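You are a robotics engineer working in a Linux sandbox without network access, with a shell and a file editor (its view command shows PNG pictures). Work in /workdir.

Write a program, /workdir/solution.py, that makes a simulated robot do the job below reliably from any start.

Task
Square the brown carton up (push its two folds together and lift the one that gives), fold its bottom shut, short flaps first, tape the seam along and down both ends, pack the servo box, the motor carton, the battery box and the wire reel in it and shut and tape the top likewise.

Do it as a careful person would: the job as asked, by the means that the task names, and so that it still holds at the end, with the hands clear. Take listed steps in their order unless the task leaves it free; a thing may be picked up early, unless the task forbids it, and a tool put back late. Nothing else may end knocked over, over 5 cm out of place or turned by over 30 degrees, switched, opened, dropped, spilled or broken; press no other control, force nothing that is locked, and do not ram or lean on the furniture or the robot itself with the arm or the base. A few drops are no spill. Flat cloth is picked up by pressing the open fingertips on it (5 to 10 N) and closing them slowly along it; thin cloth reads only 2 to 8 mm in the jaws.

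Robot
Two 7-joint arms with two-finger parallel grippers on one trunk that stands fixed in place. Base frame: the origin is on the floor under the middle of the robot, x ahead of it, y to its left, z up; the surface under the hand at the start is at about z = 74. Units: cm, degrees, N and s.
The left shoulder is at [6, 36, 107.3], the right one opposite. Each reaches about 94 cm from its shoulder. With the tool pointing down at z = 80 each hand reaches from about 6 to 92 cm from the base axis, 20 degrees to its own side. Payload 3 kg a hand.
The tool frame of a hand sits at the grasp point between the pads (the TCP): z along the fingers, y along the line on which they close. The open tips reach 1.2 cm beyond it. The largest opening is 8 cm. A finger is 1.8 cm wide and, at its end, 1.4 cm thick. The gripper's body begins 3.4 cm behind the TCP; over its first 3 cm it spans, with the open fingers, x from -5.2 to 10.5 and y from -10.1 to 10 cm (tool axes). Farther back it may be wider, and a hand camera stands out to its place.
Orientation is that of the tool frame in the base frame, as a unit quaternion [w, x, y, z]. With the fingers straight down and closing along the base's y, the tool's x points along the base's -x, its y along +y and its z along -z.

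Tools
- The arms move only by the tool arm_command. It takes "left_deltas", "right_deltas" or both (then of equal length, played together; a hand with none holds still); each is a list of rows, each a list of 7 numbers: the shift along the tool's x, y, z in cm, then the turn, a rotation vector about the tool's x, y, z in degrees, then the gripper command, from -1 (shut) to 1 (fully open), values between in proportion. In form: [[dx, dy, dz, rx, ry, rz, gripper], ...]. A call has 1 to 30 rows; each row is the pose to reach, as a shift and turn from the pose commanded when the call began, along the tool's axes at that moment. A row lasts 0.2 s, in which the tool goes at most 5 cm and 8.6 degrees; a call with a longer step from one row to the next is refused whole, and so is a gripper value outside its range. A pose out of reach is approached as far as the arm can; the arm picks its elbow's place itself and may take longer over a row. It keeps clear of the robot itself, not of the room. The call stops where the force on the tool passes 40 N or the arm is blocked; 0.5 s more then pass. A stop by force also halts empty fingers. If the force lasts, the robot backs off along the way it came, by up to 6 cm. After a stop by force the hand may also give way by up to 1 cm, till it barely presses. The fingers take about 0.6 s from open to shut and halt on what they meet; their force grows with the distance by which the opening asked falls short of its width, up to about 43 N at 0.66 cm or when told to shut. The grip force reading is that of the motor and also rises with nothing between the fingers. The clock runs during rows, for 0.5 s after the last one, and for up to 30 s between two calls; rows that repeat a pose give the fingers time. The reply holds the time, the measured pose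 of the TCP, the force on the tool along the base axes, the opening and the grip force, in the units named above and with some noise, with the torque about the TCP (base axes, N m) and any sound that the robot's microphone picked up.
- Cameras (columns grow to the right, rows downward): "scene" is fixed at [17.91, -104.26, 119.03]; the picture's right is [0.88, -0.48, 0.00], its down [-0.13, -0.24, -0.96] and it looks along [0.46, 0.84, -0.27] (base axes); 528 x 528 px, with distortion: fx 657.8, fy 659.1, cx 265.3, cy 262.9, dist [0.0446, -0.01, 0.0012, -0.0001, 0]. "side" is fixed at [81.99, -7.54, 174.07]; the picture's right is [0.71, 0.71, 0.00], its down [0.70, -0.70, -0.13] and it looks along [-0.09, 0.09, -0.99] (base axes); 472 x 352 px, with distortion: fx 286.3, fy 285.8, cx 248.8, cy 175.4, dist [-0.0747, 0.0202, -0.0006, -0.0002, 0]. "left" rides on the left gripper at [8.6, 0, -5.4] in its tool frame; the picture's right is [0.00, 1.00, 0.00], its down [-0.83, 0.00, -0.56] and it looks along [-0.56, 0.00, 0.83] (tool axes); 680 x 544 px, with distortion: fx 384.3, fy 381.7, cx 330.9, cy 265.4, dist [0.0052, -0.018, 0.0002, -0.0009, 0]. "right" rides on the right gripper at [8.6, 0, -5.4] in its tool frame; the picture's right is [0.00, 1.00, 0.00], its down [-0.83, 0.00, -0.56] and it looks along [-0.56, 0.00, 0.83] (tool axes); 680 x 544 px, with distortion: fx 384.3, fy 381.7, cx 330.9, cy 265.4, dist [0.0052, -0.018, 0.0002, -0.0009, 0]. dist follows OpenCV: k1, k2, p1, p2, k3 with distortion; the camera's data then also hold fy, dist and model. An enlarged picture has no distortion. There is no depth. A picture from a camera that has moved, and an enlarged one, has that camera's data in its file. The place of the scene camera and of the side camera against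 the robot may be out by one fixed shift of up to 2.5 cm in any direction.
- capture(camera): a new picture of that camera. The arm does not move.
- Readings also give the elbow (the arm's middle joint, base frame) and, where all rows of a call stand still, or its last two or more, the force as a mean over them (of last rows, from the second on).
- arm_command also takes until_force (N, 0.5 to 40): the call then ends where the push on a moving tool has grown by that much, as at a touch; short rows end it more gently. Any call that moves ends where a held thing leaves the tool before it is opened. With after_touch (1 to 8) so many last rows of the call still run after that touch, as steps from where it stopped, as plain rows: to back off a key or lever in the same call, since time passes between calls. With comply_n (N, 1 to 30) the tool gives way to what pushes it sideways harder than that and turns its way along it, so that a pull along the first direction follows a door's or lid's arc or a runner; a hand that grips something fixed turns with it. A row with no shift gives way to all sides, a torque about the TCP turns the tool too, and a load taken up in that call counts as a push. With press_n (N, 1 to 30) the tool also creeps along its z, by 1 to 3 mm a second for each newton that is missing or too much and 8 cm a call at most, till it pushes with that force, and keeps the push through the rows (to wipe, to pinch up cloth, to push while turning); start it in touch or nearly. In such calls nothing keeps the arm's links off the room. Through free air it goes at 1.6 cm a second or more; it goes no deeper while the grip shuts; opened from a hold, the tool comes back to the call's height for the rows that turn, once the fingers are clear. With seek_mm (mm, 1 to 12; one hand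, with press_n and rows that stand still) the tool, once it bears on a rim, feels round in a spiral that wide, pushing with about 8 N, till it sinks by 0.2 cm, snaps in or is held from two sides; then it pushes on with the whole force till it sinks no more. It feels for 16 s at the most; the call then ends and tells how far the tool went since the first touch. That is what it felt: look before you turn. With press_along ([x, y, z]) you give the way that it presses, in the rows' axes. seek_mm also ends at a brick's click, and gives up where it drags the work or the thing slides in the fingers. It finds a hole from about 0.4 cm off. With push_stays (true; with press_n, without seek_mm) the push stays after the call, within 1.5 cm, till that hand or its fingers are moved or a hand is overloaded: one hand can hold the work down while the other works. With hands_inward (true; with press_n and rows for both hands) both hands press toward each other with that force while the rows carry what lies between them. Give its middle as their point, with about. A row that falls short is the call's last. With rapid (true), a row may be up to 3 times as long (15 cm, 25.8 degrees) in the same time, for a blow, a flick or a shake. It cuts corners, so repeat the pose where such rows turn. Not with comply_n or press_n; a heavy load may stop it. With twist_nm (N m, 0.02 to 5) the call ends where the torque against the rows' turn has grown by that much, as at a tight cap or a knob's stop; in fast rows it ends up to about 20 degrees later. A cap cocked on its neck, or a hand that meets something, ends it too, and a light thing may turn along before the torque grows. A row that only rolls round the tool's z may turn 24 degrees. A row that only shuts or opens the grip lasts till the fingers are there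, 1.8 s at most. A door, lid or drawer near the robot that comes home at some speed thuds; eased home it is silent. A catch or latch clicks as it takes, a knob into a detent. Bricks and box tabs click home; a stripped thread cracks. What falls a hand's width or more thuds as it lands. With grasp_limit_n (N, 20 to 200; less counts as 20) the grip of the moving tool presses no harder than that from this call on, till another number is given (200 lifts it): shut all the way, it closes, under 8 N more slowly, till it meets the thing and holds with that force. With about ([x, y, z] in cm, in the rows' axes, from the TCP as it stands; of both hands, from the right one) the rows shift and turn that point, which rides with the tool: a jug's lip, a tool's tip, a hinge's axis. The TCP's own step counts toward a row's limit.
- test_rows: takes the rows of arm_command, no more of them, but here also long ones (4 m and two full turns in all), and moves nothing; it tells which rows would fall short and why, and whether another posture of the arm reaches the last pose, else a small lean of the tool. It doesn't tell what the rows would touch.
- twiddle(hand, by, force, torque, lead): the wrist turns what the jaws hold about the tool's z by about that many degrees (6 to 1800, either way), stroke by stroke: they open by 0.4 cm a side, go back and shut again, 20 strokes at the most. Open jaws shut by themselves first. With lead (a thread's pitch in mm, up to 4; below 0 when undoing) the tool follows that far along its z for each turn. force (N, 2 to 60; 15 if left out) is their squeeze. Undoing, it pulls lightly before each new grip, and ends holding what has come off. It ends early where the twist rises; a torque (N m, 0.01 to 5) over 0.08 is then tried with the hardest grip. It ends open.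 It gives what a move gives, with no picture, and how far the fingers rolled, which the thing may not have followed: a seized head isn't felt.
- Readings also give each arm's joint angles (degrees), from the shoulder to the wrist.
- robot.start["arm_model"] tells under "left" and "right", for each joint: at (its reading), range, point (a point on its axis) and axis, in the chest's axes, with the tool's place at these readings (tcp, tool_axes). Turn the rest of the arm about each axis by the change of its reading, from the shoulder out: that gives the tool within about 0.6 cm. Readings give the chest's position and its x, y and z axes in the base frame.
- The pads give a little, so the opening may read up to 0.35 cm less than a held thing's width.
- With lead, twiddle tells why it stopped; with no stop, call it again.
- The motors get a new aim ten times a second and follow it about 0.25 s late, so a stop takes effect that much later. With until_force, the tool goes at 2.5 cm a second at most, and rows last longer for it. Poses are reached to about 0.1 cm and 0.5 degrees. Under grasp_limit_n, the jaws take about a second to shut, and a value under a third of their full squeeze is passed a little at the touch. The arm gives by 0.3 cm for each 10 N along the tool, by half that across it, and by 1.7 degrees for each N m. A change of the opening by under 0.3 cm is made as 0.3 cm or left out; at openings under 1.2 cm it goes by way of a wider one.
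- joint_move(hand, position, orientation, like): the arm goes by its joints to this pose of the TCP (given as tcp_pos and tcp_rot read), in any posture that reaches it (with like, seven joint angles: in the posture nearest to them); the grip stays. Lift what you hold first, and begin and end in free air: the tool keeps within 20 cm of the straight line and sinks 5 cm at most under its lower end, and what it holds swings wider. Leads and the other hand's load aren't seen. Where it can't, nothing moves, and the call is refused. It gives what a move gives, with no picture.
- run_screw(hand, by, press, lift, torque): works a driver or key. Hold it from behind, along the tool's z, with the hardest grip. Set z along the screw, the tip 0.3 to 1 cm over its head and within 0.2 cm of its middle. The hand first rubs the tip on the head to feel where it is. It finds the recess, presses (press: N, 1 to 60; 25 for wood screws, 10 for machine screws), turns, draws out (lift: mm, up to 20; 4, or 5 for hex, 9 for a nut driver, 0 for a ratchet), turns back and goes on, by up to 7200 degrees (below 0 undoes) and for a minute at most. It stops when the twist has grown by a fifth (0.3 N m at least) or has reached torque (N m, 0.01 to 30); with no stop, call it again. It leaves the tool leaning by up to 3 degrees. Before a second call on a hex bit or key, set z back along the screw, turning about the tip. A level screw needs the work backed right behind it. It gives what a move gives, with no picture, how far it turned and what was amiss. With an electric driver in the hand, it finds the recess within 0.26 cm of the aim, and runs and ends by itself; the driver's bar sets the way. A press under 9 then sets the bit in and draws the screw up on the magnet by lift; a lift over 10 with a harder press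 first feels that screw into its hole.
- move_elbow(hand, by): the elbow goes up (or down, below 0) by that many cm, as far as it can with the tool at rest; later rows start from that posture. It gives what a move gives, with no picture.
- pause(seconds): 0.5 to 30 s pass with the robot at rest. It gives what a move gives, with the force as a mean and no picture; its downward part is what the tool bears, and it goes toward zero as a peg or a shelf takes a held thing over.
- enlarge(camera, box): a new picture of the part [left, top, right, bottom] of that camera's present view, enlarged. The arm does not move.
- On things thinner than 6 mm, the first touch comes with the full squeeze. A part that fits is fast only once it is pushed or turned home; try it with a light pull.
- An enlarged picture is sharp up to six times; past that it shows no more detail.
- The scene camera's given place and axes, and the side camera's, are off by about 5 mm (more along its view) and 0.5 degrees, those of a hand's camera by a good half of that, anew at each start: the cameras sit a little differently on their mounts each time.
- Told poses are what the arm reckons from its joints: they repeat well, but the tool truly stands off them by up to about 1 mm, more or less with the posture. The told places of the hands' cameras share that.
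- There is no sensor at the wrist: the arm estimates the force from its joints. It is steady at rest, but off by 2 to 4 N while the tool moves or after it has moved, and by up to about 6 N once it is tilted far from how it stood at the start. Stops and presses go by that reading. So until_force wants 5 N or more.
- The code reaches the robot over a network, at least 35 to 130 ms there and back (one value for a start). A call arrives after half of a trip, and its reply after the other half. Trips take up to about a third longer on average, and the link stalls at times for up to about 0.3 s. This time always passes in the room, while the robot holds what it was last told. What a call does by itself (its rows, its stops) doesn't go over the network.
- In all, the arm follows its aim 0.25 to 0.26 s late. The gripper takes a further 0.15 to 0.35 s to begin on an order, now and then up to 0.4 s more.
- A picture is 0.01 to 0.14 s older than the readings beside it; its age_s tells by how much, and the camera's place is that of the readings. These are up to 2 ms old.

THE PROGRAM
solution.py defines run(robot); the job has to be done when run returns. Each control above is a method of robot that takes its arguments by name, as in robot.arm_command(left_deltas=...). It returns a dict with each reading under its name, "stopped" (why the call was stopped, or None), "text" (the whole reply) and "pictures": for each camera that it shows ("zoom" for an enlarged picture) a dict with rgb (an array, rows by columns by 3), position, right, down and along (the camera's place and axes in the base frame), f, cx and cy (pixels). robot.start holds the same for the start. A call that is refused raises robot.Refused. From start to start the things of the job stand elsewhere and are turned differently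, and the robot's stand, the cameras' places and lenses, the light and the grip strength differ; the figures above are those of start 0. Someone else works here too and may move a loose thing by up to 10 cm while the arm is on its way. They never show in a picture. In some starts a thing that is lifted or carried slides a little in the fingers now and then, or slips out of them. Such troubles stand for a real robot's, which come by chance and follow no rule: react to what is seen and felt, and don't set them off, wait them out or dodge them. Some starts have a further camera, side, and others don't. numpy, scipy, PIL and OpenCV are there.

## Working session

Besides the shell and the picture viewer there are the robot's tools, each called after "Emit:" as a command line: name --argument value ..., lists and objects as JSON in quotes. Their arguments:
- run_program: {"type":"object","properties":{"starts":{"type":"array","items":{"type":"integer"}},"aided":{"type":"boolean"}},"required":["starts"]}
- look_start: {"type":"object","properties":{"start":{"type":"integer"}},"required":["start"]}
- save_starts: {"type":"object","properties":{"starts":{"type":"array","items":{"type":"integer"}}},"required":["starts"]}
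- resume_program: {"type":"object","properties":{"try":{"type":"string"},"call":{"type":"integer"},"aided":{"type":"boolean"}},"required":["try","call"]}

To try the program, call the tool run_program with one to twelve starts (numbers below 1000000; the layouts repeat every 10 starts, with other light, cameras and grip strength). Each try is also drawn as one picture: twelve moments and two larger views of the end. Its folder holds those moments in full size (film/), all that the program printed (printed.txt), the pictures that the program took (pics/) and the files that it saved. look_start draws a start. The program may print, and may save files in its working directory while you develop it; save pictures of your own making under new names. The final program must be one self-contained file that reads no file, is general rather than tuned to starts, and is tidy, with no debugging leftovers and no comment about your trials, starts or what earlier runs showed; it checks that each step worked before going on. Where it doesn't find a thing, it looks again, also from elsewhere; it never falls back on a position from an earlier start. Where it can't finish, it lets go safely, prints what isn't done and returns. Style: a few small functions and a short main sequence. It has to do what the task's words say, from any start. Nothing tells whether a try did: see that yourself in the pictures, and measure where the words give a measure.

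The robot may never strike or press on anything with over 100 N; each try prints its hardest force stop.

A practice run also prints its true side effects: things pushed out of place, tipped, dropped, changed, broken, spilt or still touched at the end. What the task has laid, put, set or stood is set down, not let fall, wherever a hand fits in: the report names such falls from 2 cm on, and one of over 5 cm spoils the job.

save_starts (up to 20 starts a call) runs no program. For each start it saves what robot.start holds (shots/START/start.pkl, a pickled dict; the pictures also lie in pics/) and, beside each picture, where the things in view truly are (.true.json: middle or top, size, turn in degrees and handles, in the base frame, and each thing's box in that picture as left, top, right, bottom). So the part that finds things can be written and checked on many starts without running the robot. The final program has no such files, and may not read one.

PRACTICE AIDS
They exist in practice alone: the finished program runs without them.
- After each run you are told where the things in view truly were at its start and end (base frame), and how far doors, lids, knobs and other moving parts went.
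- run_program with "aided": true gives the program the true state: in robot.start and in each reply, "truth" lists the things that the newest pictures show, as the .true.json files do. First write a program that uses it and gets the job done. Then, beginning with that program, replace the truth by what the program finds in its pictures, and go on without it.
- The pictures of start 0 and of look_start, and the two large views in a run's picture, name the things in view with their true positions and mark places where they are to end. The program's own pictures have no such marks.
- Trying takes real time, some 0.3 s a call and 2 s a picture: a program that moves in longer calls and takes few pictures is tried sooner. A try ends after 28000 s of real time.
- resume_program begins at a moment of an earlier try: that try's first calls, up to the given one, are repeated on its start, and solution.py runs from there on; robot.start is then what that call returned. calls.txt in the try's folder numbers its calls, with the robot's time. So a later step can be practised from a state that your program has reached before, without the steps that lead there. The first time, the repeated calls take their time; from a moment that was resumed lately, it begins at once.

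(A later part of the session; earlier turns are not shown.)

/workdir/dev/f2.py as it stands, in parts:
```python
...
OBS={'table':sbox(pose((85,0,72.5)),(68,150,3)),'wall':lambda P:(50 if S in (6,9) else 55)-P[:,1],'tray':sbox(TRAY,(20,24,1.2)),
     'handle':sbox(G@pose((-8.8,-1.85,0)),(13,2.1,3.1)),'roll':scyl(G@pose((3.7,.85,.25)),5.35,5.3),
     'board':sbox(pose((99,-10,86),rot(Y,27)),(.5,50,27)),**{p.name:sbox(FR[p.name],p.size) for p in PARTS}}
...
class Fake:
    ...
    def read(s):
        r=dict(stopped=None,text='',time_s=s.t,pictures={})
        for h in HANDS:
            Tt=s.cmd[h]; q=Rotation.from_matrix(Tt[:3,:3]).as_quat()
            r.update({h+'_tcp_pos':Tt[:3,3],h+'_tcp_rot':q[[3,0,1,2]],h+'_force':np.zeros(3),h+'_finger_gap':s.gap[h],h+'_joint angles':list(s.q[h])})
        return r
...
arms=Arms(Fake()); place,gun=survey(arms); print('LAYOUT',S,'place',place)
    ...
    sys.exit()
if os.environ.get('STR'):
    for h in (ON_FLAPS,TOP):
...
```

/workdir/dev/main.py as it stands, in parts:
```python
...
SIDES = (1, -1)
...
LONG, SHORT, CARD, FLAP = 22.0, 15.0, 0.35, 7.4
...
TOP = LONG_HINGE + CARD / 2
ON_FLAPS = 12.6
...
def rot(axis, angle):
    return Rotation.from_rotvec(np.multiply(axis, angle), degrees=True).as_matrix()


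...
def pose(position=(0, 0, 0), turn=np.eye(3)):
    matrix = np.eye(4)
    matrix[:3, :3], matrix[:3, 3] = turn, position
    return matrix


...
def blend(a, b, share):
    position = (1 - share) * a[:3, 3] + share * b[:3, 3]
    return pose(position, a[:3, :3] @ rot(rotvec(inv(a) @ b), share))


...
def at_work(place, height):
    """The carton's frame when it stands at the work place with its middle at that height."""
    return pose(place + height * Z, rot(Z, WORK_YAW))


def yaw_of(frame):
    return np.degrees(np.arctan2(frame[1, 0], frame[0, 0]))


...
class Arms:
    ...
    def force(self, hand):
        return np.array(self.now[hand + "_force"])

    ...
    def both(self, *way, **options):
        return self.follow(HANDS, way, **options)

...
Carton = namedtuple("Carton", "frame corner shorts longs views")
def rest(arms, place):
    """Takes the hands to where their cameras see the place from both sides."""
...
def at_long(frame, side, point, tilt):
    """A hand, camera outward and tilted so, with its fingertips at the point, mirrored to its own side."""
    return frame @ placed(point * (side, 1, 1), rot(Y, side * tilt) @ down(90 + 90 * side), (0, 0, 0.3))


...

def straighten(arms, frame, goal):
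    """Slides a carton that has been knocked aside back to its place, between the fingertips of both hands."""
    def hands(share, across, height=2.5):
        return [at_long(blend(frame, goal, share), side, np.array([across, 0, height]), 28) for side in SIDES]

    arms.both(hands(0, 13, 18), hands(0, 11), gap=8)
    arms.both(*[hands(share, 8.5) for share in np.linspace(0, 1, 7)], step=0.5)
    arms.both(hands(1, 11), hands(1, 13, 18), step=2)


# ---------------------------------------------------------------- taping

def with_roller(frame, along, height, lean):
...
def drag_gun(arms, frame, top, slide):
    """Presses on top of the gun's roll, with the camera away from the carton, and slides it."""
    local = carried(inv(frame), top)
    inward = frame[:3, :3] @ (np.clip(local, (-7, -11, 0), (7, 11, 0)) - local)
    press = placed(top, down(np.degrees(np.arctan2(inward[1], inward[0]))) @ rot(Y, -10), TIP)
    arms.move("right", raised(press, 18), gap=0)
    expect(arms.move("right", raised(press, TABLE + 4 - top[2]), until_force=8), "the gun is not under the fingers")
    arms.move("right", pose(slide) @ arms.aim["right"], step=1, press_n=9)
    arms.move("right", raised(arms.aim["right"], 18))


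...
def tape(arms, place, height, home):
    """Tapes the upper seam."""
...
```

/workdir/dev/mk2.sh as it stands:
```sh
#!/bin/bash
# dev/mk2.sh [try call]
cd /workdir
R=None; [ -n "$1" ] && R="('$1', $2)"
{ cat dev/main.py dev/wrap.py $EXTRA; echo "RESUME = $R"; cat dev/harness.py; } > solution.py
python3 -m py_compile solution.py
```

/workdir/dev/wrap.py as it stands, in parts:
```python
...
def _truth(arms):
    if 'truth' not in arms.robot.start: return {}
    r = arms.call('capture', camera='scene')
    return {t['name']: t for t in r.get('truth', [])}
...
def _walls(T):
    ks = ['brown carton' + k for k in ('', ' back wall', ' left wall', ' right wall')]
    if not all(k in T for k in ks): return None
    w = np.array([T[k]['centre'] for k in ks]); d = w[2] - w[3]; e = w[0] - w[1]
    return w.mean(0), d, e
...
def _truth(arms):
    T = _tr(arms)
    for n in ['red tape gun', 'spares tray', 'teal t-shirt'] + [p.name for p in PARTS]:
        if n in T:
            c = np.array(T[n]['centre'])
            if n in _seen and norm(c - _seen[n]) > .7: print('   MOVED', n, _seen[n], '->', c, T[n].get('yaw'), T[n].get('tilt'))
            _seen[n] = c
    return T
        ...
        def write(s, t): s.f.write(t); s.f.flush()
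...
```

```bash
cd /workdir && sed -n '/== take 1/,$p' runs/062_start88/detail.txt | grep -E 'fit.* card|straighten:71[23]' | cut -c1-130 | head -16; for s in 81 84 86 80; do grep -A9 '^knock' runs/059_start$s/detail.txt | grep -E 'knock|fit.* card' | cut -c1-60 | tr '\n' ' '; echo; done
```

```text
  fit74 card [ 60.97  -8.36  63.27  88.65 113.75  51.81  51.89] overlap 0.967 (1.0s)
  fit91 card [ 60.93  -8.37  63.29  88.68 110.28  51.98  53.51] overlap 0.968 (1.1s)
  fit108 card [60.95 -8.37 63.19 88.61 90.41 51.48 52.4 ] overlap 0.967 (1.0s)
  #186 t347 straighten:712  l[66.   1.5 89.3] F[-2 -1  1] g8.0 r[ 55.9 -18.4  89.3] F[ 0  0 -1] g8.0
  #187 t352 straighten:713  l[67.8 -1.  89.4] F[ 3 10  0] g8.0 r[ 61.4 -18.3  89.4] F[-4 -8  0] g8.0
  fit125 card [60.84 -8.51 70.27 88.36 96.66 51.03 52.88] overlap 0.968 (1.0s)
  #200 t370 straighten:712  l[64.6  2.  89.4] F[-1  0  2] g8.0 r[ 57.  -19.   89.4] F[ 1  1 -1] g8.0
  #201 t374 straighten:713  l[67.8 -1.  89.5] F[ 2 10  0] g8.0 r[ 61.5 -18.4  89.4] F[-7 -9 -2] g8.0
  fit142 card [60.82 -8.51 70.15 88.44 96.54 50.69 52.54] overlap 0.968 (1.3s)
  #214 t392 straighten:712  l[64.6  1.9 89.4] F[-2  0  0] g8.0 r[ 57.  -19.   89.4] F[-1  3 -2] g8.0
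  #215 t396 straighten:713  l[67.8 -0.9 89.5] F[ 2 11  0] g8.0 r[ 61.5 -18.3  89.4] F[-5 -9  2] g8.0
  fit159 card [ 60.89  -8.54  70.38  88.44 110.55  51.55  52.88] overlap 0.967 (0.9s)
  #228 t413 straighten:712  l[64.6  1.9 89.3] F[-1  0  0] g8.0 r[ 57.1 -19.   89.4] F[ 2  2 -2] g8.0
  #229 t417 straighten:713  l[67.8 -0.9 89.3] F[ 2 10  0] g8.0 r[ 61.5 -18.3  89.4] F[ -6 -10   1] g8.0
  fit176 card [ 60.91  -8.49  70.47  88.37 108.05  51.65  52.29] overlap 0.968 (1.0s)
  #242 t434 straighten:712  l[64.6  2.  89.4] F[-3  0  2] g8.0 r[ 57.2 -19.   89.4] F[0 2 0] g8.0
knock [-1.5  4.8 10.4]   fit48 card [ 66.72  -1.96  80.15  87.47 118.51  53.49  51. knock [ 1.9 -3.8 17.5]   fit156 card [62.48 -9.7  87.39 93.53 97.14 44.34 43.87] ov 
knock [-1.6 -1.4  8.4]   fit49 card [62.74 -2.87 79.14 86.32 98.26 50.99 45.75] ove knock [ 2.5 -3.  14.6]   fit157 card [63.91 -4.27 84.73 91.82 97.46 43.62 43.8 ] ov 
knock [ -0.1  -1.9 -13.8]   fit48 card [ 64.55  -7.87  56.71  88.17 110.01  51.32  52. knock [-0.6  4.3  7.3]   fit165 card [66.68 -2.24 77.59 90.63 95.58 44.93 43.58] ov 
knock [ -1.9  -0.1 -12.6]   fit48 card [ 63.97 -15.7   57.94  87.86 119.56  52.22  52. knock [ 1.1 -0.3 -9.6]   fit177 card [ 65.55 -14.94  61.02  91.49  86.31  45.74  42 
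```

```bash
cd /workdir && python3 - <<'E'
f=open('dev/f2.py').read()
f=f.replace("if os.environ.get('STR'):","""if os.environ.get('TOL'):
    for n in ('handle','roll'): del OBS[n]
    for h in (ON_FLAPS,TOP):
      for ac,al,da in ((0,4,0),(0,7,0),(0,-4,0),(0,-7,0),(3.5,4,-5),(-3.5,4,-5),(3.5,-4,5),(-3.5,-4,5),(0,7,5)):
        F=at_work(place,h)@pose((ac,al,0),rot(Z,da)); print('TOL',round(h),ac,al,da)
        def find_standing(arms,place,height): rest(arms,place); return Carton(F,90,0,[0,0],[])
        straighten=lambda *a: None
        _aw=at_work; at_work=lambda *a: F
        tape(arms,place,h,gun); at_work=_aw
    sys.exit()
if os.environ.get('STR'):""")
open('dev/f2.py','w').write(f)
E
for L in 0 4; do TOL=1 python3 dev/f2.py $L 2>&1 | sed -n '/^TOL/,$p' | cut -c1-140 | awk '/^TOL/{h=$0;n=0;next} n++<1{print h, $0}'; done
```

```text
TOL 13 0 4 0     lay_tape:763 r LIMIT 2.7 [  4. -21.  34. 171. 146.  74. -37.];
TOL 13 0 7 0     lay_tape:763 r LIMIT 0.0 [  8. -28.  39. 174. 154.  72. -33.];
TOL 13 0 -4 0     tape:887 r MISS -2.2 ;
TOL 13 0 -7 0     tape:887 r LIMIT 0.0 [-17.  97.  -5.   6. 107.  91.  71.]; r MISS -130.9 ;
TOL 13 3.5 4 -5     rest:324 r J6 -33.0 ; r LIMIT 0.0 [-56.  95. 104. 106. 154. -33. -93.]; r MISS -64.1 ;
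TOL 13 -3.5 4 -5     lay_tape:763 r LIMIT 0.1 [  4. -26.  38. 174. 154.  72. -36.];
TOL 13 3.5 -4 5     tape:887 r MISS -195.2 ; r LIMIT 0.0 [  7.  88. -62.  35. 164.  96.  67.]; r J6 -7.4 ;
TOL 13 -3.5 -4 5     rest:324 r J6 -33.0 ; r LIMIT 0.0 [-55.  96. 104. 111. 150. -33. -83.]; r MISS -64.4 ;
TOL 13 0 7 5     rest:324 r LIMIT 0.0 [ 164.  -99. -109.    6.   87.  141.  119.]; r MISS -57.9 ;
TOL 5 0 7 0     lay_tape:763 r LIMIT 2.1 [  7.  -9.  33. 172. 150.  79. -48.];
TOL 5 0 -4 0     tape:887 r MISS -2.2 ;
TOL 5 0 -7 0     tape:887 r LIMIT 0.0 [-17.  97.  -5.   6. 107.  91.  71.]; r MISS -130.9 ;
TOL 5 3.5 4 -5     rest:324 r LIMIT 0.0 [-60.  99.  95. 111. 157. -30. -98.]; r J6 -33.0 ; r MISS -63.0 ;
TOL 5 -3.5 4 -5     lay_tape:763 r LIMIT 2.1 [  5.  -9.  31. 172. 150.  79. -48.];
TOL 5 3.5 -4 5     tape:887 r MISS -195.2 ; r LIMIT 0.0 [  7.  88. -62.  35. 164.  96.  67.]; r J6 -7.4 ;
TOL 5 -3.5 -4 5     rest:324 r LIMIT 0.0 [ -54.   95.   94.  106.  163.  -33. -108.]; r J6 -33.0 ; r MISS -62.9 ;
TOL 5 0 7 5     rest:324 r LIMIT 0.0 [ 156.  -99. -164.    6. -164.  175. -209.]; r MISS -89.3 ;
TOL 13 0 4 0     lay_tape:763 r LIMIT 2.9 [ 13.  -3.  40. 153. 161.  62. -51.];
TOL 13 0 7 0     lay_tape:763 r LIMIT 0.0 [ 14. -10.  43. 153. 164.  59. -41.]; r MISS -1.0 ;
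TOL 13 0 -4 0     tape:887 r MISS -13.6 ; r LIMIT 0.0 [  3.  99. -48.   6. 164.  72.  66.];
TOL 13 0 -7 0     tape:887 r MISS -18.5 ; r LIMIT 0.0 [ 25.  78. -52.  51. 164.  97.  67.]; r board 2.5 10;
TOL 13 3.5 4 -5     rest:324 r LIMIT 0.0 [ 164.   27.  101.    6.  117.  -33. -209.]; r MISS -156.5 ; r J6 -33.0 ;
TOL 13 -3.5 4 -5     lay_tape:763 r LIMIT 0.0 [ 11. -11.  41. 154. 164.  58. -38.]; r MISS -2.1 ;
TOL 13 3.5 -4 5     tape:887 r LIMIT 0.0 [ -2.  92.  -4.   6. 111.  86.  66.]; r MISS -3.3 ;
TOL 13 -3.5 -4 5     tape:887 r MISS -21.4 ; r LIMIT 0.0 [ -2.  98. -50.   8. 164.  74.  69.]; r board 2.9 10;
TOL 5 0 7 0     lay_tape:753 l J6 5.7 ;
TOL 5 0 -4 0     tape:887 r MISS -13.6 ; r LIMIT 0.0 [  3.  99. -48.   6. 164.  72.  66.];
TOL 5 0 -7 0     tape:887 r MISS -18.5 ; r LIMIT 0.0 [ 25.  78. -52.  51. 164.  97.  67.]; r board 2.5 10;
TOL 5 3.5 4 -5     rest:324 r LIMIT 0.0 [ 158.  -99. -164.    6. -164.  178. -209.]; r MISS -84.8 ;
TOL 5 -3.5 4 -5     lay_tape:763 r LIMIT 0.0 [ 15.   6.  36. 154. 164.  68. -54.]; r MISS -1.2 ;
TOL 5 3.5 -4 5     tape:887 r LIMIT 0.0 [ -2.  92.  -4.   6. 111.  86.  66.]; r MISS -3.3 ;
TOL 5 -3.5 -4 5     rest:324 l ELBOW -38.0 ; r LIMIT 0.0 [ 164.  -99. -119.    6.   88.  128.  119.]; r MISS -66.1 ;
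TOL 5 0 7 5     rest:324 r LIMIT 0.0 [-48.  99.  99. 110. 146. -31. -92.]; r J6 -33.0 ; r MISS -56.3 ;
```

```bash
cd /workdir && sed -i 's/arms.move("right", pose(slide) @ arms.aim\["right"\], step=1, press_n=9)/arms.move("right", pose(slide) @ arms.aim["right"], step=0.4, press_n=9)/' dev/main.py && cat > dev/x10.py <<'E'

_tape0 = tape; _done = set()
def slide_test(arms, frame, goal, across, lift, tilt, height):
    def hands(share, across, height=height):
        return [at_long(blend(frame, goal, share), side, np.array([across, 0, height]), tilt) for side in SIDES]
    arms.both(hands(0, 13, 18), hands(0, 11), gap=8)
    arms.both(hands(0, across), step=0.5)
    arms.both(*[hands(share, across, height + lift) for share in np.linspace(0, 1, 7)], step=0.5)
    f = arms.force('left').round(), arms.force('right').round()
    t = _walls(_truth(arms))
    arms.both(hands(1, across), hands(1, 11), step=0.5)
    arms.both(hands(1, 13, 18), step=2)
    return f, t[0].round(1) if t else None
def tape(arms, place, height, home):
    if height not in _done:
        _done.add(height)
        for k, v in enumerate([(8.5, 0, 28, 2.5), (8.5, 0.8, 28, 2.5), (8.1, 0.8, 28, 2.5), (8.1, 0, 28, 2.5), (8.4, 0.8, 40, 1.5), (8.4, 0.8, 40, 1.5)]):
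            f = find_standing(arms, place, height).frame
            now = (inv(at_work(place, height)) @ f)[1, 3]
            goal = at_work(place, height) @ pose((0, 3.5 if now < 1.7 and k < 5 else 0, 0))
            r = slide_test(arms, f, goal, *v)
            g = find_standing(arms, place, height).frame
            print('T', v, f'{now:.1f}->{(inv(at_work(place, height)) @ g)[1, 3]:.1f}', *r[0], r[1])
    return _tape0(arms, place, height, home)
E
EXTRA=dev/x10.py dev/mk2.sh
```

```text
(no output)
```

Emit:
run_program --starts '[82]' --aided true

```text
start 82: the program ran to its end; ended at 1129 s after 716 calls; force stops 0; side effects: none; picture: runs/063_start82/film.png
truly, at the start (base frame, cm): brown carton middle [74.2, 1.3, 74.2], turned -103.0 degrees; servo box middle [72.0, 25.1, 76.1], turned 99.0 degrees; brown carton inside top [69.9, 2.3, 81.8], turned -103.0 degrees; motor carton middle [71.5, 33.9, 75.9], turned -179.0 degrees; battery box middle [82.6, 26.0, 76.0], turned 90.0 degrees; wire reel middle [82.1, 35.0, 76.0], turned 95.0 degrees; brown carton back bottom flap middle [62.2, -11.3, 75.1], turned to 0.0 degrees (shut 90.0, open 0.0); brown carton right bottom flap middle [61.8, -14.8, 74.4], turned to -0.0 degrees (shut 90.0, open 0.0); brown carton front bottom flap middle [65.6, 3.3, 74.2], turned to 0.0 degrees (shut 90.0, open 0.0); brown carton left bottom flap middle [66.7, 6.7, 74.8], turned to 0.0 degrees (shut 90.0, open 0.0); brown carton back wall middle [70.9, -13.3, 75.1], turned to 178.0 degrees (shut 90.0, open 0.0); brown carton right wall middle [70.1, -16.7, 74.4], turned to 2.0 degrees (shut 90.0, open 0.0); brown carton left wall middle [75.0, 4.8, 74.8], turned to 2.0 degrees (shut 90.0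, open 0.0); spares tray middle [77.1, 29.9, 74.6], turned 95.0 degrees; brown carton back top flap middle [79.6, -15.2, 75.1], turned to 0.0 degrees (shut 90.0, open 0.0); brown carton right top flap middle [78.4, -18.6, 74.4], turned to -0.0 degrees (shut 90.0, open 0.0)
truly, at the end (base frame, cm): brown carton middle [67.0, 1.3, 79.2], turned -20.0 degrees; servo box middle [65.5, -2.0, 76.0], turned 70.0 degrees; brown carton inside top [64.4, -5.9, 74.8], turned -20.0 degrees; motor carton middle [63.0, -9.2, 75.8], turned -110.0 degrees; battery box middle [63.1, -9.1, 78.9], turned -110.0 degrees; wire reel middle [65.5, -2.3, 79.3], turned 78.0 degrees; red tape gun middle [75.0, -38.0, 76.9], turned 7.0 degrees; brown carton right top flap middle [71.3, -8.4, 83.9], turned to 90.0 degrees (shut 90.0, open 0.0); brown carton back top flap middle [63.1, -9.6, 84.3], turned to 90.1 degrees (shut 90.0, open 0.0); brown carton back wall middle [61.8, -13.2, 79.2], turned to 90.3 degrees (shut 90.0, open 0.0); brown carton right wall middle [74.9, -9.7, 79.2], turned to 89.8 degrees (shut 90.0, open 0.0); brown carton front top flap middle [65.7, -2.3, 84.3], turned to 90.3 degrees (shut 90.0, open 0.0); brown carton right bottom flap middle [71.3, -8.4, 74.5], turned to 89.7 degrees (shut 90.0, open 0.0); teal t-shirt middle [93.4, -56.2, 78.3], its own corners (two of the hem, then the upper outer ends) [[92.0, -46.3, 74.2], [95.4, -57.2, 74.2], [79.6, -49.3, 75.4], [99.4, -49.0, 74.1]], the middle of its top edge [90.0, -67.0, 74.4], 12% lying open; brown carton back bottom flap middle [63.1, -9.6, 74.2], turned to 90.0 degrees (shut 90.0, open 0.0); brown carton left top flap middle [57.5, -3.4, 83.9], turned to 90.0 degrees (shut 90.0, open 0.0)
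truly, parts that move: brown carton back bottom flap turns from 90 (shut) to 0 (open) degrees: 0 at the start, -2.2 to 90.3 on the way, 90 at the end; brown carton right bottom flap turns from 90 (shut) to 0 (open) degrees: -0 at the start, -0 to 148.7 on the way, 89.7 at the end; brown carton front bottom flap turns from 90 (shut) to 0 (open) degrees: 0 at the start, 0 to 90.3 on the way, 90 at the end; brown carton left bottom flap turns from 90 (shut) to 0 (open) degrees: 0 at the start, 0 to 147.4 on the way, 89.7 at the end; brown carton back wall turns from 90 (shut) to 0 (open) degrees: 178 at the start, 45 to 178 on the way, 90.3 at the end; brown carton right wall turns from 90 (shut) to 0 (open) degrees: 2 at the start, 2 to 135 on the way, 89.8 at the end; brown carton left wall turns from 90 (shut) to 0 (open) degrees: 2 at the start, 2 to 135 on the way, 89.7 at the end; brown carton back top flap turns from 90 (shut) to 0 (open) degrees: 0 at the start, -114.3 to 90.3 on the way, 90.1 at the end
] [64.  -5.8 86.6]
tape the bottom: stopped in row 13 (right hand): the held thing left the tool; the commanded pose is now the measured one
pack the motor carton: stopped in row 5 (left hand): the held thing left the tool; the commanded pose is now the measured one
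T (8.5, 0, 28, 2.5) 0.5->0.5 [ 6. 14.  0.] [ -4. -10.  -1.] None
T (8.5, 0.8, 28, 2.5) 0.5->0.5 [ 6. 13.  2.] [-3. -8. -1.] None
T (8.1, 0.8, 28, 2.5) 0.5->0.5 [10. 20.  0.] [ -5. -16.  -0.] None
T (8.1, 0, 28, 2.5) 0.5->0.4 [ 7. 21.  0.] [ -6. -15.  -0.] None
T (8.4, 0.8, 40, 1.5) 0.5->0.5 [ 6. 15.  1.] [ -4. -12.  -1.] None
T (8.4, 0.8, 40, 1.5) 0.5->0.4 [ 5. 17. -0.] [ -4. -10.  -1.] None
Done: the carton is packed and taped.
```

```bash
cd /workdir && grep -E '^T |^tape|^pack' runs/063_start82/detail.txt | cut -c1-120 | head -8;  grep -m6 'slide_test' runs/063_start82/detail.txt | cut -c1-150; grep -A40 'tape:.*held thing' runs/063_start82/detail.txt | grep -E 'held thing|MOVED|FOUND' | cut -c1-120 | head; grep -B3 -A6 'pack:.*held thing' runs/063_start82/detail.txt | cut -c1-130
```

```text
T (8.5, 0, 28, 2.5) 0.8->0.7 [ 7. 14.  0.] [ -3. -10.  -0.] [64.  -5.8 86.6]
T (8.5, 0.8, 28, 2.5) 0.7->0.7 [ 7. 13. -0.] [-3. -9.  1.] [64.  -5.8 86.6]
T (8.1, 0.8, 28, 2.5) 0.8->0.7 [ 8. 18.  2.] [ -6. -17.  -1.] [64.1 -5.7 86.6]
T (8.1, 0, 28, 2.5) 0.8->0.7 [ 8. 20. -1.] [ -6. -16.   1.] [64.  -5.7 86.6]
T (8.4, 0.8, 40, 1.5) 0.8->0.8 [ 6. 15.  1.] [ -5. -12.  -0.] [64.  -5.8 86.6]
T (8.4, 0.8, 40, 1.5) 0.8->0.7 [ 5. 16. -0.] [-4. -8. -0.] [64.  -5.8 86.6]
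tape the bottom: stopped in row 13 (right hand): the held thing left the tool; the commanded pose is now the measured on
pack the motor carton: stopped in row 5 (left hand): the held thing left the tool; the commanded pose is now the measure
  #121 t213 slide_test:1147  l[67.6  5.  89.5] F[1 2 1] g7.97 r[ 60.2 -15.9  89.4] F[1 2 0] g7.99
  #122 t214 slide_test:1148  l[67.1  3.4 89.4] F[ 6 13  1] g7.97 r[ 61.  -14.   89.4] F[-4 -8  0] g7.99
  #123 t216 slide_test:1149  l[64.5  4.  89.4] F[ 7 14  0] g7.97 r[ 58.2 -13.4  89.4] F[ -3 -10   0] g7.99
  #125 t218 slide_test:1152  l[65.   5.6 89.4] F[0 0 0] g7.97 r[ 57.4 -15.3  89.4] F[0 3 2] g7.99
  #126 t221 slide_test:1153  l[ 65.7   7.6 104.9] F[2 1 0] g7.97 r[ 56.7 -17.2 104.9] F[0 2 1] g7.99
  #136 t230 slide_test:1147  l[67.7  4.9 89.4] F[1 2 1] g7.97 r[ 60.1 -16.   89.4] F[0 2 1] g7.99
  #260 t395 tape:894  r[ 68.8 -30.4 117.6] F[-1  5 -2] g0.0 G21 stopped=stopped in row 13 (right hand): the held thing l
tape the bottom: stopped in row 13 (right hand): the held thing left the tool; the commanded pose is now the measured on
   MOVED red tape gun [ 49.9  -0.5 106.7] -> [ 94.6 -34.   78.9] 166.0 90
   FOUND tape gun 0 [ 94.46 -33.9 ] 166
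  fit178 green [0.04 0.1 ] overlap 0.938 (0.1s)
  #429 t683 take_part:930  l[71.6 34.  77.1] F[0 2 1] g6.17
  #430 t685 take_part:931  l[71.6 34.  77.1] F[0 2 1] g3.93 G18
  #431 t687 pack:957  l[69.5 31.6 89.2] F[2 2 1] g2.12 stopped=stopped in row 5 (left hand): the held thing left the tool; the com
pack the motor carton: stopped in row 5 (left hand): the held thing left the tool; the commanded pose is now the measured one
  #432 t688 lift_clear:973  l[69.6 31.6 89.2] F[1 2 1] g4.11
  #433 t691 lift_clear:974  l[ 70.   31.5 110. ] F[2 1 0] g4.11
  #434 t692 lift_clear:973  r[ 59.8 -23.6 121.2] F[0 2 0] g7.99
  #435 t693 lift_clear:974  r[ 59.6 -24.1 123.2] F[1 2 0] g7.99
  #436 t694 withdraw:985 joint_move r[ 56.1 -30.  116. ] F[0 0 1] g7.99
```

```bash
cd /workdir && python3 - <<'E'
s=open('dev/main.py').read()
old=s[s.index("def straighten"):s.index("# ---------------------------------------------------------------- taping")]
new='''def straighten(arms, frame, goal):
    """Slides a carton that has been knocked aside back to its place, with the open fingers round two opposite corners."""
    def hands(share, off, height=2.8):
        corners = [blend(frame, goal, share) @ pose(np.multiply((SHORT, LONG, 0), side / 2), rot(Z, 45)) for side in SIDES]
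        return [at_long(corner, side, np.array([off, 0, height]), 28) for corner, side in zip(corners, SIDES)]

    arms.both(hands(0, 4, 18), hands(0, 2), gap=5)
    arms.both(*[hands(share, -0.8) for share in np.linspace(0, 1, 7)], step=0.5)
    arms.both(hands(1, 2), hands(1, 4, 18), step=2)


'''
s=s.replace(old,new)
open('dev/main.py','w').write(s)
E
(for L in 0 4 6; do STR=1 AM=4 python3 dev/f2.py $L 2>&1 | sed -n '/^STR/,$p' | cut -c1-150 | awk '/^STR/{h=$0;next} {print h, $0}' | head; done)
cat > dev/x10.py <<'E'

_tape0 = tape; _done = set()
def tape(arms, place, height, home):
    if height not in _done:
        _done.add(height)
        for v in [(0, 4, 0), (3, -3, -10), (-2, 5, 15), (0, 0, 0)]:
            f = find_standing(arms, place, height).frame
            straighten(arms, f, at_work(place, height) @ pose((*v[:2], 0), rot(Z, v[2])))
            c = find_standing(arms, place, height); g = inv(at_work(place, height)) @ c.frame
            print('T', v, g[:2, 3].round(1), round(yaw_of(g), 1), round(c.corner), np.round(c.longs))
    return _tape0(arms, place, height, home)
E
EXTRA=dev/x10.py dev/mk2.sh
```

```text
STR 12.6 0 4 9     straighten:713 l J6 5.0 ;
STR 12.6 0 4 9     straighten:714 l J6 5.2 ;
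STR 12.6 0 -4 20     straighten:713 l J6 3.0 ;
STR 12.6 0 -4 20     straighten:714 l J6 3.4 ;
STR 12.6 0 -4 20     straighten:715 l J6 7.1 ;
STR 5.2749999999999995 0 4 9     straighten:713 l J6 -4.5 ;
STR 5.2749999999999995 0 4 9     straighten:714 l J6 -3.9 ;
STR 5.2749999999999995 0 4 9     straighten:715 l J6 3.4 ;
STR 5.2749999999999995 4 0 -9     straighten:714 l J6 5.8 ;
STR 5.2749999999999995 4 0 -9     straighten:715 l J6 3.8 ;
STR 12.6 0 -4 20     straighten:713 l J6 -2.5 ;
STR 12.6 0 -4 20     straighten:714 l J6 -2.1 ;
STR 5.2749999999999995 0 -4 20     straighten:713 l J6 -13.9 ;
STR 5.2749999999999995 0 -4 20     straighten:714 l J6 -13.2 ;
STR 5.2749999999999995 0 -4 20     straighten:715 l J6 -0.3 ;
STR 12.6 0 -4 20     straighten:713 l J6 -2.0 ;
STR 12.6 0 -4 20     straighten:714 l J6 -1.6 ;
STR 12.6 0 -4 20     straighten:715 l J6 6.6 ;
STR 5.2749999999999995 0 4 9     straighten:713 l J6 5.4 ;
STR 5.2749999999999995 0 4 9     straighten:714 l J6 5.1 ;
STR 5.2749999999999995 0 -4 20     straighten:713 l J6 -10.9 ;
STR 5.2749999999999995 0 -4 20     straighten:714 l J6 -10.4 ;
STR 5.2749999999999995 0 -4 20     straighten:715 l J6 -2.1 ; l ELBOW -38.9 ;
STR 5.2749999999999995 3 3 -20     rest:324 l ELBOW -38.3 ;
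```

Emit:
run_program --starts '[84]' --aided true

```text
start 84: the program ran to its end; ended at 913 s after 559 calls; force stops 0; side effects: none; picture: runs/064_start84/film.png
truly, at the start (base frame, cm): brown carton middle [68.0, 4.9, 74.2], turned -69.0 degrees; servo box middle [78.4, 28.1, 76.1], turned 176.0 degrees; brown carton inside top [63.8, 3.3, 81.8], turned -69.0 degrees; motor carton middle [69.7, 29.5, 75.9], turned -102.0 degrees; battery box middle [79.9, 38.7, 76.0], turned 167.0 degrees; wire reel middle [71.0, 40.1, 76.0], turned 172.0 degrees; brown carton back bottom flap middle [65.0, -12.3, 75.1], turned to 0.0 degrees (shut 90.0, open 0.0); brown carton right bottom flap middle [66.6, -15.4, 74.4], turned to -0.0 degrees (shut 90.0, open 0.0); brown carton front bottom flap middle [59.7, 1.8, 74.2], turned to 0.0 degrees (shut 90.0, open 0.0); brown carton left bottom flap middle [58.8, 5.2, 74.8], turned to 0.0 degrees (shut 90.0, open 0.0); brown carton back wall middle [73.3, -9.1, 75.1], turned to 178.0 degrees (shut 90.0, open 0.0); brown carton left wall middle [66.7, 8.2, 74.8], turned to 2.0 degrees (shut 90.0, open 0.0); red tape gun middle [73.5, -27.1, 76.9], turned 3.0 degrees; brown carton back top flap middle [81.6, -5.9, 75.1], turned to 0.0 degrees (shut 90.0, open 0.0); brown carton front top flap middle [76.3, 8.1, 74.2], turned to 0.0 degrees (shut 90.0, open 0.0); brown carton left top flap middle [74.7, 11.2, 74.8], turned to 0.0 degrees (shut 90.0, open 0.0)
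truly, at the end (base frame, cm): brown carton middle [67.0, 5.6, 79.2], turned -20.0 degrees; servo box middle [66.2, 1.9, 76.0], turned -110.0 degrees; brown carton inside top [64.3, -1.6, 74.8], turned -20.0 degrees; motor carton middle [63.7, -5.1, 75.8], turned 70.0 degrees; battery box middle [63.7, -5.1, 78.9], turned -110.0 degrees; wire reel middle [66.2, 1.8, 79.3], turned 149.0 degrees; red tape gun middle [73.7, -27.5, 76.9], turned 3.0 degrees; brown carton right top flap middle [71.5, -4.4, 83.9], turned to 90.0 degrees (shut 90.0, open 0.0); brown carton back top flap middle [63.6, -5.4, 84.3], turned to 90.2 degrees (shut 90.0, open 0.0); brown carton back wall middle [62.2, -9.0, 79.2], turned to 92.5 degrees (shut 90.0, open 0.0); brown carton right wall middle [75.1, -5.6, 79.2], turned to 87.5 degrees (shut 90.0, open 0.0); brown carton front top flap middle [65.7, 2.1, 84.3], turned to 90.3 degrees (shut 90.0, open 0.0); brown carton left top flap middle [57.8, 1.0, 83.9], turned to 90.0 degrees (shut 90.0, open 0.0); brown carton back bottom flap middle [63.6, -5.4, 74.2], turned to 90.0 degrees (shut 90.0, open 0.0); brown carton front bottom flap middle [65.7, 2.1, 74.2], turned to 90.0 degrees (shut 90.0, open 0.0); brown carton left wall middle [54.1, 2.2, 79.2], turned to 87.5 degrees (shut 90.0, open 0.0)
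truly, parts that move: brown carton back bottom flap turns from 90 (shut) to 0 (open) degrees: 0 at the start, -2.2 to 90.3 on the way, 90 at the end; brown carton right bottom flap turns from 90 (shut) to 0 (open) degrees: -0 at the start, -0 to 149.8 on the way, 89.7 at the end; brown carton front bottom flap turns from 90 (shut) to 0 (open) degrees: 0 at the start, 0 to 90.3 on the way, 90 at the end; brown carton left bottom flap turns from 90 (shut) to 0 (open) degrees: 0 at the start, 0 to 145.6 on the way, 89.7 at the end; brown carton back wall turns from 90 (shut) to 0 (open) degrees: 178 at the start, 45 to 178 on the way, 92.5 at the end; brown carton left wall turns from 90 (shut) to 0 (open) degrees: 2 at the start, 2 to 135 on the way, 87.5 at the end; brown carton back top flap turns from 90 (shut) to 0 (open) degrees: 0 at the start, -114 to 90.3 on the way, 90.2 at the end; brown carton front top flap turns from 90 (shut) to 0 (open) degrees: 0 at the start, -114.1 to 90.3 on the way, 90.3 at the end
T (0, 4, 0) [0.  3.8] 1.1 88 [49. 46.]
T (3, -3, -10) [ 2.8 -3.1] -6.8 87 [52. 47.]
T (-2, 5, 15) [-2.   4.8] 15.6 86 [50. 46.]
T (0, 0, 0) [-0.3 -0.1] 3.5 86 [51. 50.]
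T (0, 4, 0) [0.  3.9] -0.1 92 [43. 42.]
T (3, -3, -10) [ 3.  -3.1] -9.9 92 [44. 43.]
T (-2, 5, 15) [-2.  5.] 15.1 91 [44. 41.]
T (0, 0, 0) [-0.  -0.1] -0.2 92 [43. 42.]
Done: the carton is packed and taped.
```

```bash
cd /workdir && for s in 80 81 82 83 84 85 86 87 88 89; do awk '/^== tape the/{f=1;next} f&&/fit.* card/{print $3,$4,$5,$6; f=0}' runs/055_start$s/detail.txt | tr -d '[' | awk '{printf "%s %s %s | ", $1,$2,$3}'; echo; done; sed -i 's/at_work(place, height)) > (3.5, 5))/at_work(place, height)) > (2.2, 5))/' dev/main.py && cp dev/main.py dev/main065.py && dev/mk2.sh
```

```text
64.02 -14.68 71.38 | 64.59 -15.12 69.7 | 
63.8 -5.68 69.98 | 
63.7 -5.29 70.86 | 
63.88 -1.87 70.57 | 64.49 -2.2 70.19 | 
64.17 -1.38 72.36 | 64.35 -1.88 71.55 | 
64.01 -3.4 70.69 | 63.48 -3.95 69.85 | 
64.28 -5.51 72.61 | 65.33 -6.26 69.9 | 
64.24 -5.89 70.37 | 65.23 -5.75 70.07 | 
64.43 -9.75 70.56 | 63.23 -10.3 71.19 | 
64.15 -5.88 70.89 | 64.1 -6.52 70.3 | 
```

Emit:
run_program --starts '[90,91,92,93,94,95,96,97,98,99]' --aided true

```text
start 90: the program ran to its end; ended at 771 s after 461 calls; force stops 0; side effects: none; picture: runs/065_start90/film.png
truly, at the start (base frame, cm): brown carton middle [75.6, -4.7, 74.2], turned -91.0 degrees; servo box middle [78.6, 14.7, 76.1], turned -175.0 degrees; brown carton inside top [71.1, -4.7, 81.8], turned -91.0 degrees; motor carton middle [69.8, 14.8, 75.9], turned -93.0 degrees; battery box middle [78.4, 25.4, 76.0], turned 176.0 degrees; wire reel middle [69.4, 25.4, 76.0], turned -179.0 degrees; brown carton back bottom flap middle [66.4, -19.6, 75.1], turned to 0.0 degrees (shut 90.0, open 0.0); brown carton right bottom flap middle [66.8, -23.1, 74.4], turned to -0.0 degrees (shut 90.0, open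 0.0); spares tray middle [74.1, 20.1, 74.6], turned -179.0 degrees; brown carton front bottom flap middle [66.7, -4.6, 74.2], turned to 0.0 degrees (shut 90.0, open 0.0); brown carton left bottom flap middle [67.1, -1.1, 74.8], turned to 0.0 degrees (shut 90.0, open 0.0); brown carton back wall middle [75.3, -19.7, 75.1], turned to 178.0 degrees (shut 90.0, open 0.0); brown carton right wall middle [75.3, -23.2, 74.4], turned to 2.0 degrees (shut 90.0, open 0.0); brown carton left wall middle [75.6, -1.2, 74.8], turned to 2.0 degrees (shut 90.0, open 0.0); brown carton back top flap middle [84.2, -19.9, 75.1], turned to 0.0 degrees (shut 90.0, open 0.0); brown carton right top flap middle [83.8, -23.4, 74.4], turned to -0.0 degrees (shut 90.0, open 0.0)
truly, at the end (base frame, cm): brown carton middle [66.9, -7.3, 79.2], turned -21.0 degrees; servo box middle [65.9, -10.9, 76.0], turned -111.0 degrees; brown carton inside top [64.1, -14.5, 74.8], turned -21.0 degrees; motor carton middle [63.0, -17.9, 75.8], turned 69.0 degrees; battery box middle [63.1, -18.1, 78.9], turned 68.0 degrees; wire reel middle [65.8, -11.1, 79.3], turned 169.0 degrees; red tape gun middle [76.8, -41.1, 76.9], turned -14.0 degrees; brown carton right top flap middle [71.1, -17.3, 83.9], turned to 90.0 degrees (shut 90.0, open 0.0); brown carton back top flap middle [63.0, -18.2, 84.3], turned to 90.2 degrees (shut 90.0, open 0.0); brown carton right wall middle [74.7, -18.6, 79.2], turned to 88.9 degrees (shut 90.0, open 0.0); brown carton back wall middle [61.6, -21.7, 79.2], turned to 91.1 degrees (shut 90.0, open 0.0); brown carton front top flap middle [65.5, -10.9, 84.3], turned to 90.3 degrees (shut 90.0, open 0.0); brown carton back bottom flap middle [63.0, -18.2, 74.2], turned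 to 90.0 degrees (shut 90.0, open 0.0); brown carton left top flap middle [57.4, -11.8, 83.9], turned to 90.0 degrees (shut 90.0, open 0.0); brown carton front bottom flap middle [65.5, -10.9, 74.2], turned to 90.0 degrees (shut 90.0, open 0.0); teal t-shirt middle [98.2, -60.7, 78.4], its own corners (two of the hem, then the upper outer ends) [[97.4, -51.3, 74.4], [100.1, -61.8, 74.2], [85.3, -52.7, 75.2], [104.2, -53.8, 74.1]], the middle of its top edge [95.0, -71.8, 74.4], 12% lying open
truly, parts that move: brown carton back bottom flap turns from 90 (shut) to 0 (open) degrees: 0 at the start, -2.4 to 90.3 on the way, 90 at the end; brown carton right bottom flap turns from 90 (shut) to 0 (open) degrees: -0 at the start, -0 to 147.6 on the way, 89.7 at the end; brown carton front bottom flap turns from 90 (shut) to 0 (open) degrees: 0 at the start, 0 to 90.3 on the way, 90 at the end; brown carton left bottom flap turns from 90 (shut) to 0 (open) degrees: 0 at the start, 0 to 147.7 on the way, 89.7 at the end; brown carton back wall turns from 90 (shut) to 0 (open) degrees: 178 at the start, 45 to 178 on the way, 91.1 at the end; brown carton right wall turns from 90 (shut) to 0 (open) degrees: 2 at the start, 2 to 135 on the way, 88.9 at the end; brown carton left wall turns from 90 (shut) to 0 (open) degrees: 2 at the start, 2 to 135 on the way, 88.9 at the end; brown carton back top flap turns from 90 (shut) to 0 (open) degrees: 0 at the start, -114.8 to 90.3 on the way, 90.2 at the end
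Done: the carton is packed and taped.

start 91: the program ran to its end; ended at 830 s after 488 calls; force stops 0; side effects: none; picture: runs/065_start91/film.png
truly, at the start (base frame, cm): brown carton middle [71.0, 4.3, 74.2], turned -91.0 degrees; servo box middle [78.6, 33.8, 76.1], turned -99.0 degrees; brown carton inside top [66.6, 4.4, 81.8], turned -91.0 degrees; motor carton middle [76.3, 25.3, 75.9], turned -17.0 degrees; battery box middle [68.2, 36.3, 76.0], turned -108.0 degrees; wire reel middle [65.9, 27.6, 76.0], turned -103.0 degrees; brown carton back bottom flap middle [61.9, -10.6, 75.1], turned to 0.0 degrees (shut 90.0, open 0.0); brown carton right bottom flap middle [62.2, -14.1, 74.4], turned to -0.0 degrees (shut 90.0, open 0.0); brown carton back wall middle [70.8, -10.7, 75.1], turned to 178.0 degrees (shut 90.0, open 0.0); brown carton right wall middle [70.7, -14.2, 74.4], turned to 2.0 degrees (shut 90.0, open 0.0); brown carton front bottom flap middle [62.1, 4.4, 74.2], turned to 0.0 degrees (shut 90.0, open 0.0); brown carton left bottom flap middle [62.6, 7.9, 74.8], turned to 0.0 degrees (shut 90.0, open 0.0); brown carton back top flap middle [79.7, -10.9, 75.1], turned to 0.0 degrees (shut 90.0, open 0.0); brown carton right top flap middle [79.2, -14.4, 74.4], turned to -0.0 degrees (shut 90.0, open 0.0); brown carton left wall middle [71.1, 7.8, 74.8], turned to 2.0 degrees (shut 90.0, open 0.0); red tape gun middle [70.7, -36.0, 76.9], turned 4.0 degrees
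truly, at the end (base frame, cm): brown carton middle [66.9, 1.5, 79.2], turned -21.0 degrees; servo box middle [65.8, -1.9, 76.0], turned -111.0 degrees; brown carton inside top [64.2, -5.7, 74.8], turned -21.0 degrees; motor carton middle [63.1, -9.1, 75.8], turned 69.0 degrees; battery box middle [63.2, -9.1, 78.9], turned 69.0 degrees; wire reel middle [65.7, -2.3, 79.3], turned -117.0 degrees; red tape gun middle [70.9, -36.1, 76.9], turned 4.0 degrees; brown carton back top flap middle [62.9, -9.4, 84.3], turned to 90.2 degrees (shut 90.0, open 0.0); brown carton right top flap middle [71.1, -8.4, 83.9], turned to 90.0 degrees (shut 90.0, open 0.0); brown carton back wall middle [61.6, -13.0, 79.2], turned to 90.5 degrees (shut 90.0, open 0.0); brown carton right wall middle [74.7, -9.7, 79.2], turned to 89.5 degrees (shut 90.0, open 0.0); brown carton front top flap middle [65.6, -2.1, 84.3], turned to 90.3 degrees (shut 90.0, open 0.0); brown carton back bottom flap middle [62.9, -9.4, 74.2], turned to 90.0 degrees (shut 90.0, open 0.0); brown carton left top flap middle [57.4, -3.1, 83.9], turned to 90.2 degrees (shut 90.0, open 0.0); teal t-shirt middle [93.3, -55.7, 78.4], its own corners (two of the hem, then the upper outer ends) [[92.4, -46.3, 74.4], [95.2, -56.7, 74.2], [80.4, -47.6, 75.2], [99.2, -48.8, 74.1]], the middle of its top edge [90.0, -66.7, 74.4], 12% lying open; brown carton front bottom flap middle [65.6, -2.1, 74.2], turned to 90.0 degrees (shut 90.0, open 0.0)
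truly, parts that move: brown carton back bottom flap turns from 90 (shut) to 0 (open) degrees: 0 at the start, -2.3 to 90.5 on the way, 90 at the end; brown carton right bottom flap turns from 90 (shut) to 0 (open) degrees: -0 at the start, -0 to 156.8 on the way, 90.9 at the end; brown carton back wall turns from 90 (shut) to 0 (open) degrees: 178 at the start, 45 to 178 on the way, 90.5 at the end; brown carton right wall turns from 90 (shut) to 0 (open) degrees: 2 at the start, 2 to 135 on the way, 89.5 at the end; brown carton front bottom flap turns from 90 (shut) to 0 (open) degrees: 0 at the start, 0 to 90.5 on the way, 90 at the end; brown carton left bottom flap turns from 90 (shut) to 0 (open) degrees: 0 at the start, 0 to 149.5 on the way, 89.7 at the end; brown carton back top flap turns from 90 (shut) to 0 (open) degrees: 0 at the start, -114.4 to 90.3 on the way, 90.2 at the end; brown carton right top flap turns from 90 (shut) to 0 (open) degrees: -0 at the start, -70 to 142.8 on the way, 90 at the end
fold the bottom shut: the short flaps are not folded evenly
Done: the carton is packed and taped.

start 92: the program ran to its end; ended at 767 s after 457 calls; force stops 0; side effects: none; picture: runs/065_start92/film.png
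truly, at the start (base frame, cm): brown carton middle [74.2, 1.3, 74.2], turned -103.0 degrees; servo box middle [72.0, 25.0, 76.1], turned 99.0 degrees; brown carton inside top [69.9, 2.3, 81.8], turned -103.0 degrees; motor carton middle [71.5, 33.8, 75.9], turned -179.0 degrees; battery box middle [82.6, 25.9, 76.0], turned 90.0 degrees; wire reel middle [82.1, 34.9, 76.0], turned 95.0 degrees; brown carton back wall middle [70.9, -13.3, 75.1], turned to 178.0 degrees (shut 90.0, open 0.0); brown carton back bottom flap middle [62.2, -11.3, 75.1], turned to 0.0 degrees (shut 90.0, open 0.0); spares tray middle [77.1, 29.9, 74.6], turned 95.0 degrees; brown carton back top flap middle [79.6, -15.3, 75.1], turned to 0.0 degrees (shut 90.0, open 0.0); red tape gun middle [74.7, -38.1, 76.9], turned 7.0 degrees; brown carton front bottom flap middle [65.6, 3.3, 74.2], turned to 0.0 degrees (shut 90.0, open 0.0); brown carton left bottom flap middle [66.8, 6.6, 74.8], turned to 0.0 degrees (shut 90.0, open 0.0); brown carton left wall middle [75.0, 4.7, 74.8], turned to 2.0 degrees (shut 90.0, open 0.0); brown carton front top flap middle [82.9, -0.7, 74.2], turned to 0.0 degrees (shut 90.0, open 0.0); brown carton left top flap middle [83.3, 2.8, 74.8], turned to 0.0 degrees (shut 90.0, open 0.0)
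truly, at the end (base frame, cm): brown carton middle [66.5, 1.3, 79.2], turned -20.0 degrees; servo box middle [65.3, -2.1, 76.0], turned 70.0 degrees; brown carton inside top [63.8, -5.9, 74.8], turned -20.0 degrees; motor carton middle [62.8, -9.4, 75.8], turned -110.0 degrees; battery box middle [62.8, -9.4, 78.9], turned -110.0 degrees; wire reel middle [65.3, -2.3, 79.3], turned 76.0 degrees; red tape gun middle [74.8, -37.8, 76.9], turned 7.0 degrees; brown carton right top flap middle [70.9, -8.5, 83.9], turned to 90.0 degrees (shut 90.0, open 0.0); brown carton back top flap middle [62.8, -9.6, 84.3], turned to 90.2 degrees (shut 90.0, open 0.0); brown carton back wall middle [61.5, -13.2, 79.2], turned to 91.1 degrees (shut 90.0, open 0.0); brown carton right wall middle [74.5, -9.8, 79.2], turned to 88.9 degrees (shut 90.0, open 0.0); brown carton front top flap middle [65.2, -2.3, 84.3], turned to 90.3 degrees (shut 90.0, open 0.0); teal t-shirt middle [93.2, -55.7, 78.4], its own corners (two of the hem, then the upper outer ends) [[92.4, -46.3, 74.4], [95.2, -56.8, 74.2], [80.3, -47.7, 75.2], [99.2, -48.8, 74.1]], the middle of its top edge [90.0, -66.8, 74.4], 12% lying open; brown carton back bottom flap middle [62.8, -9.6, 74.2], turned to 90.0 degrees (shut 90.0, open 0.0); brown carton left top flap middle [57.1, -3.4, 83.9], turned to 90.0 degrees (shut 90.0, open 0.0); brown carton front bottom flap middle [65.2, -2.3, 74.2], turned to 90.0 degrees (shut 90.0, open 0.0)
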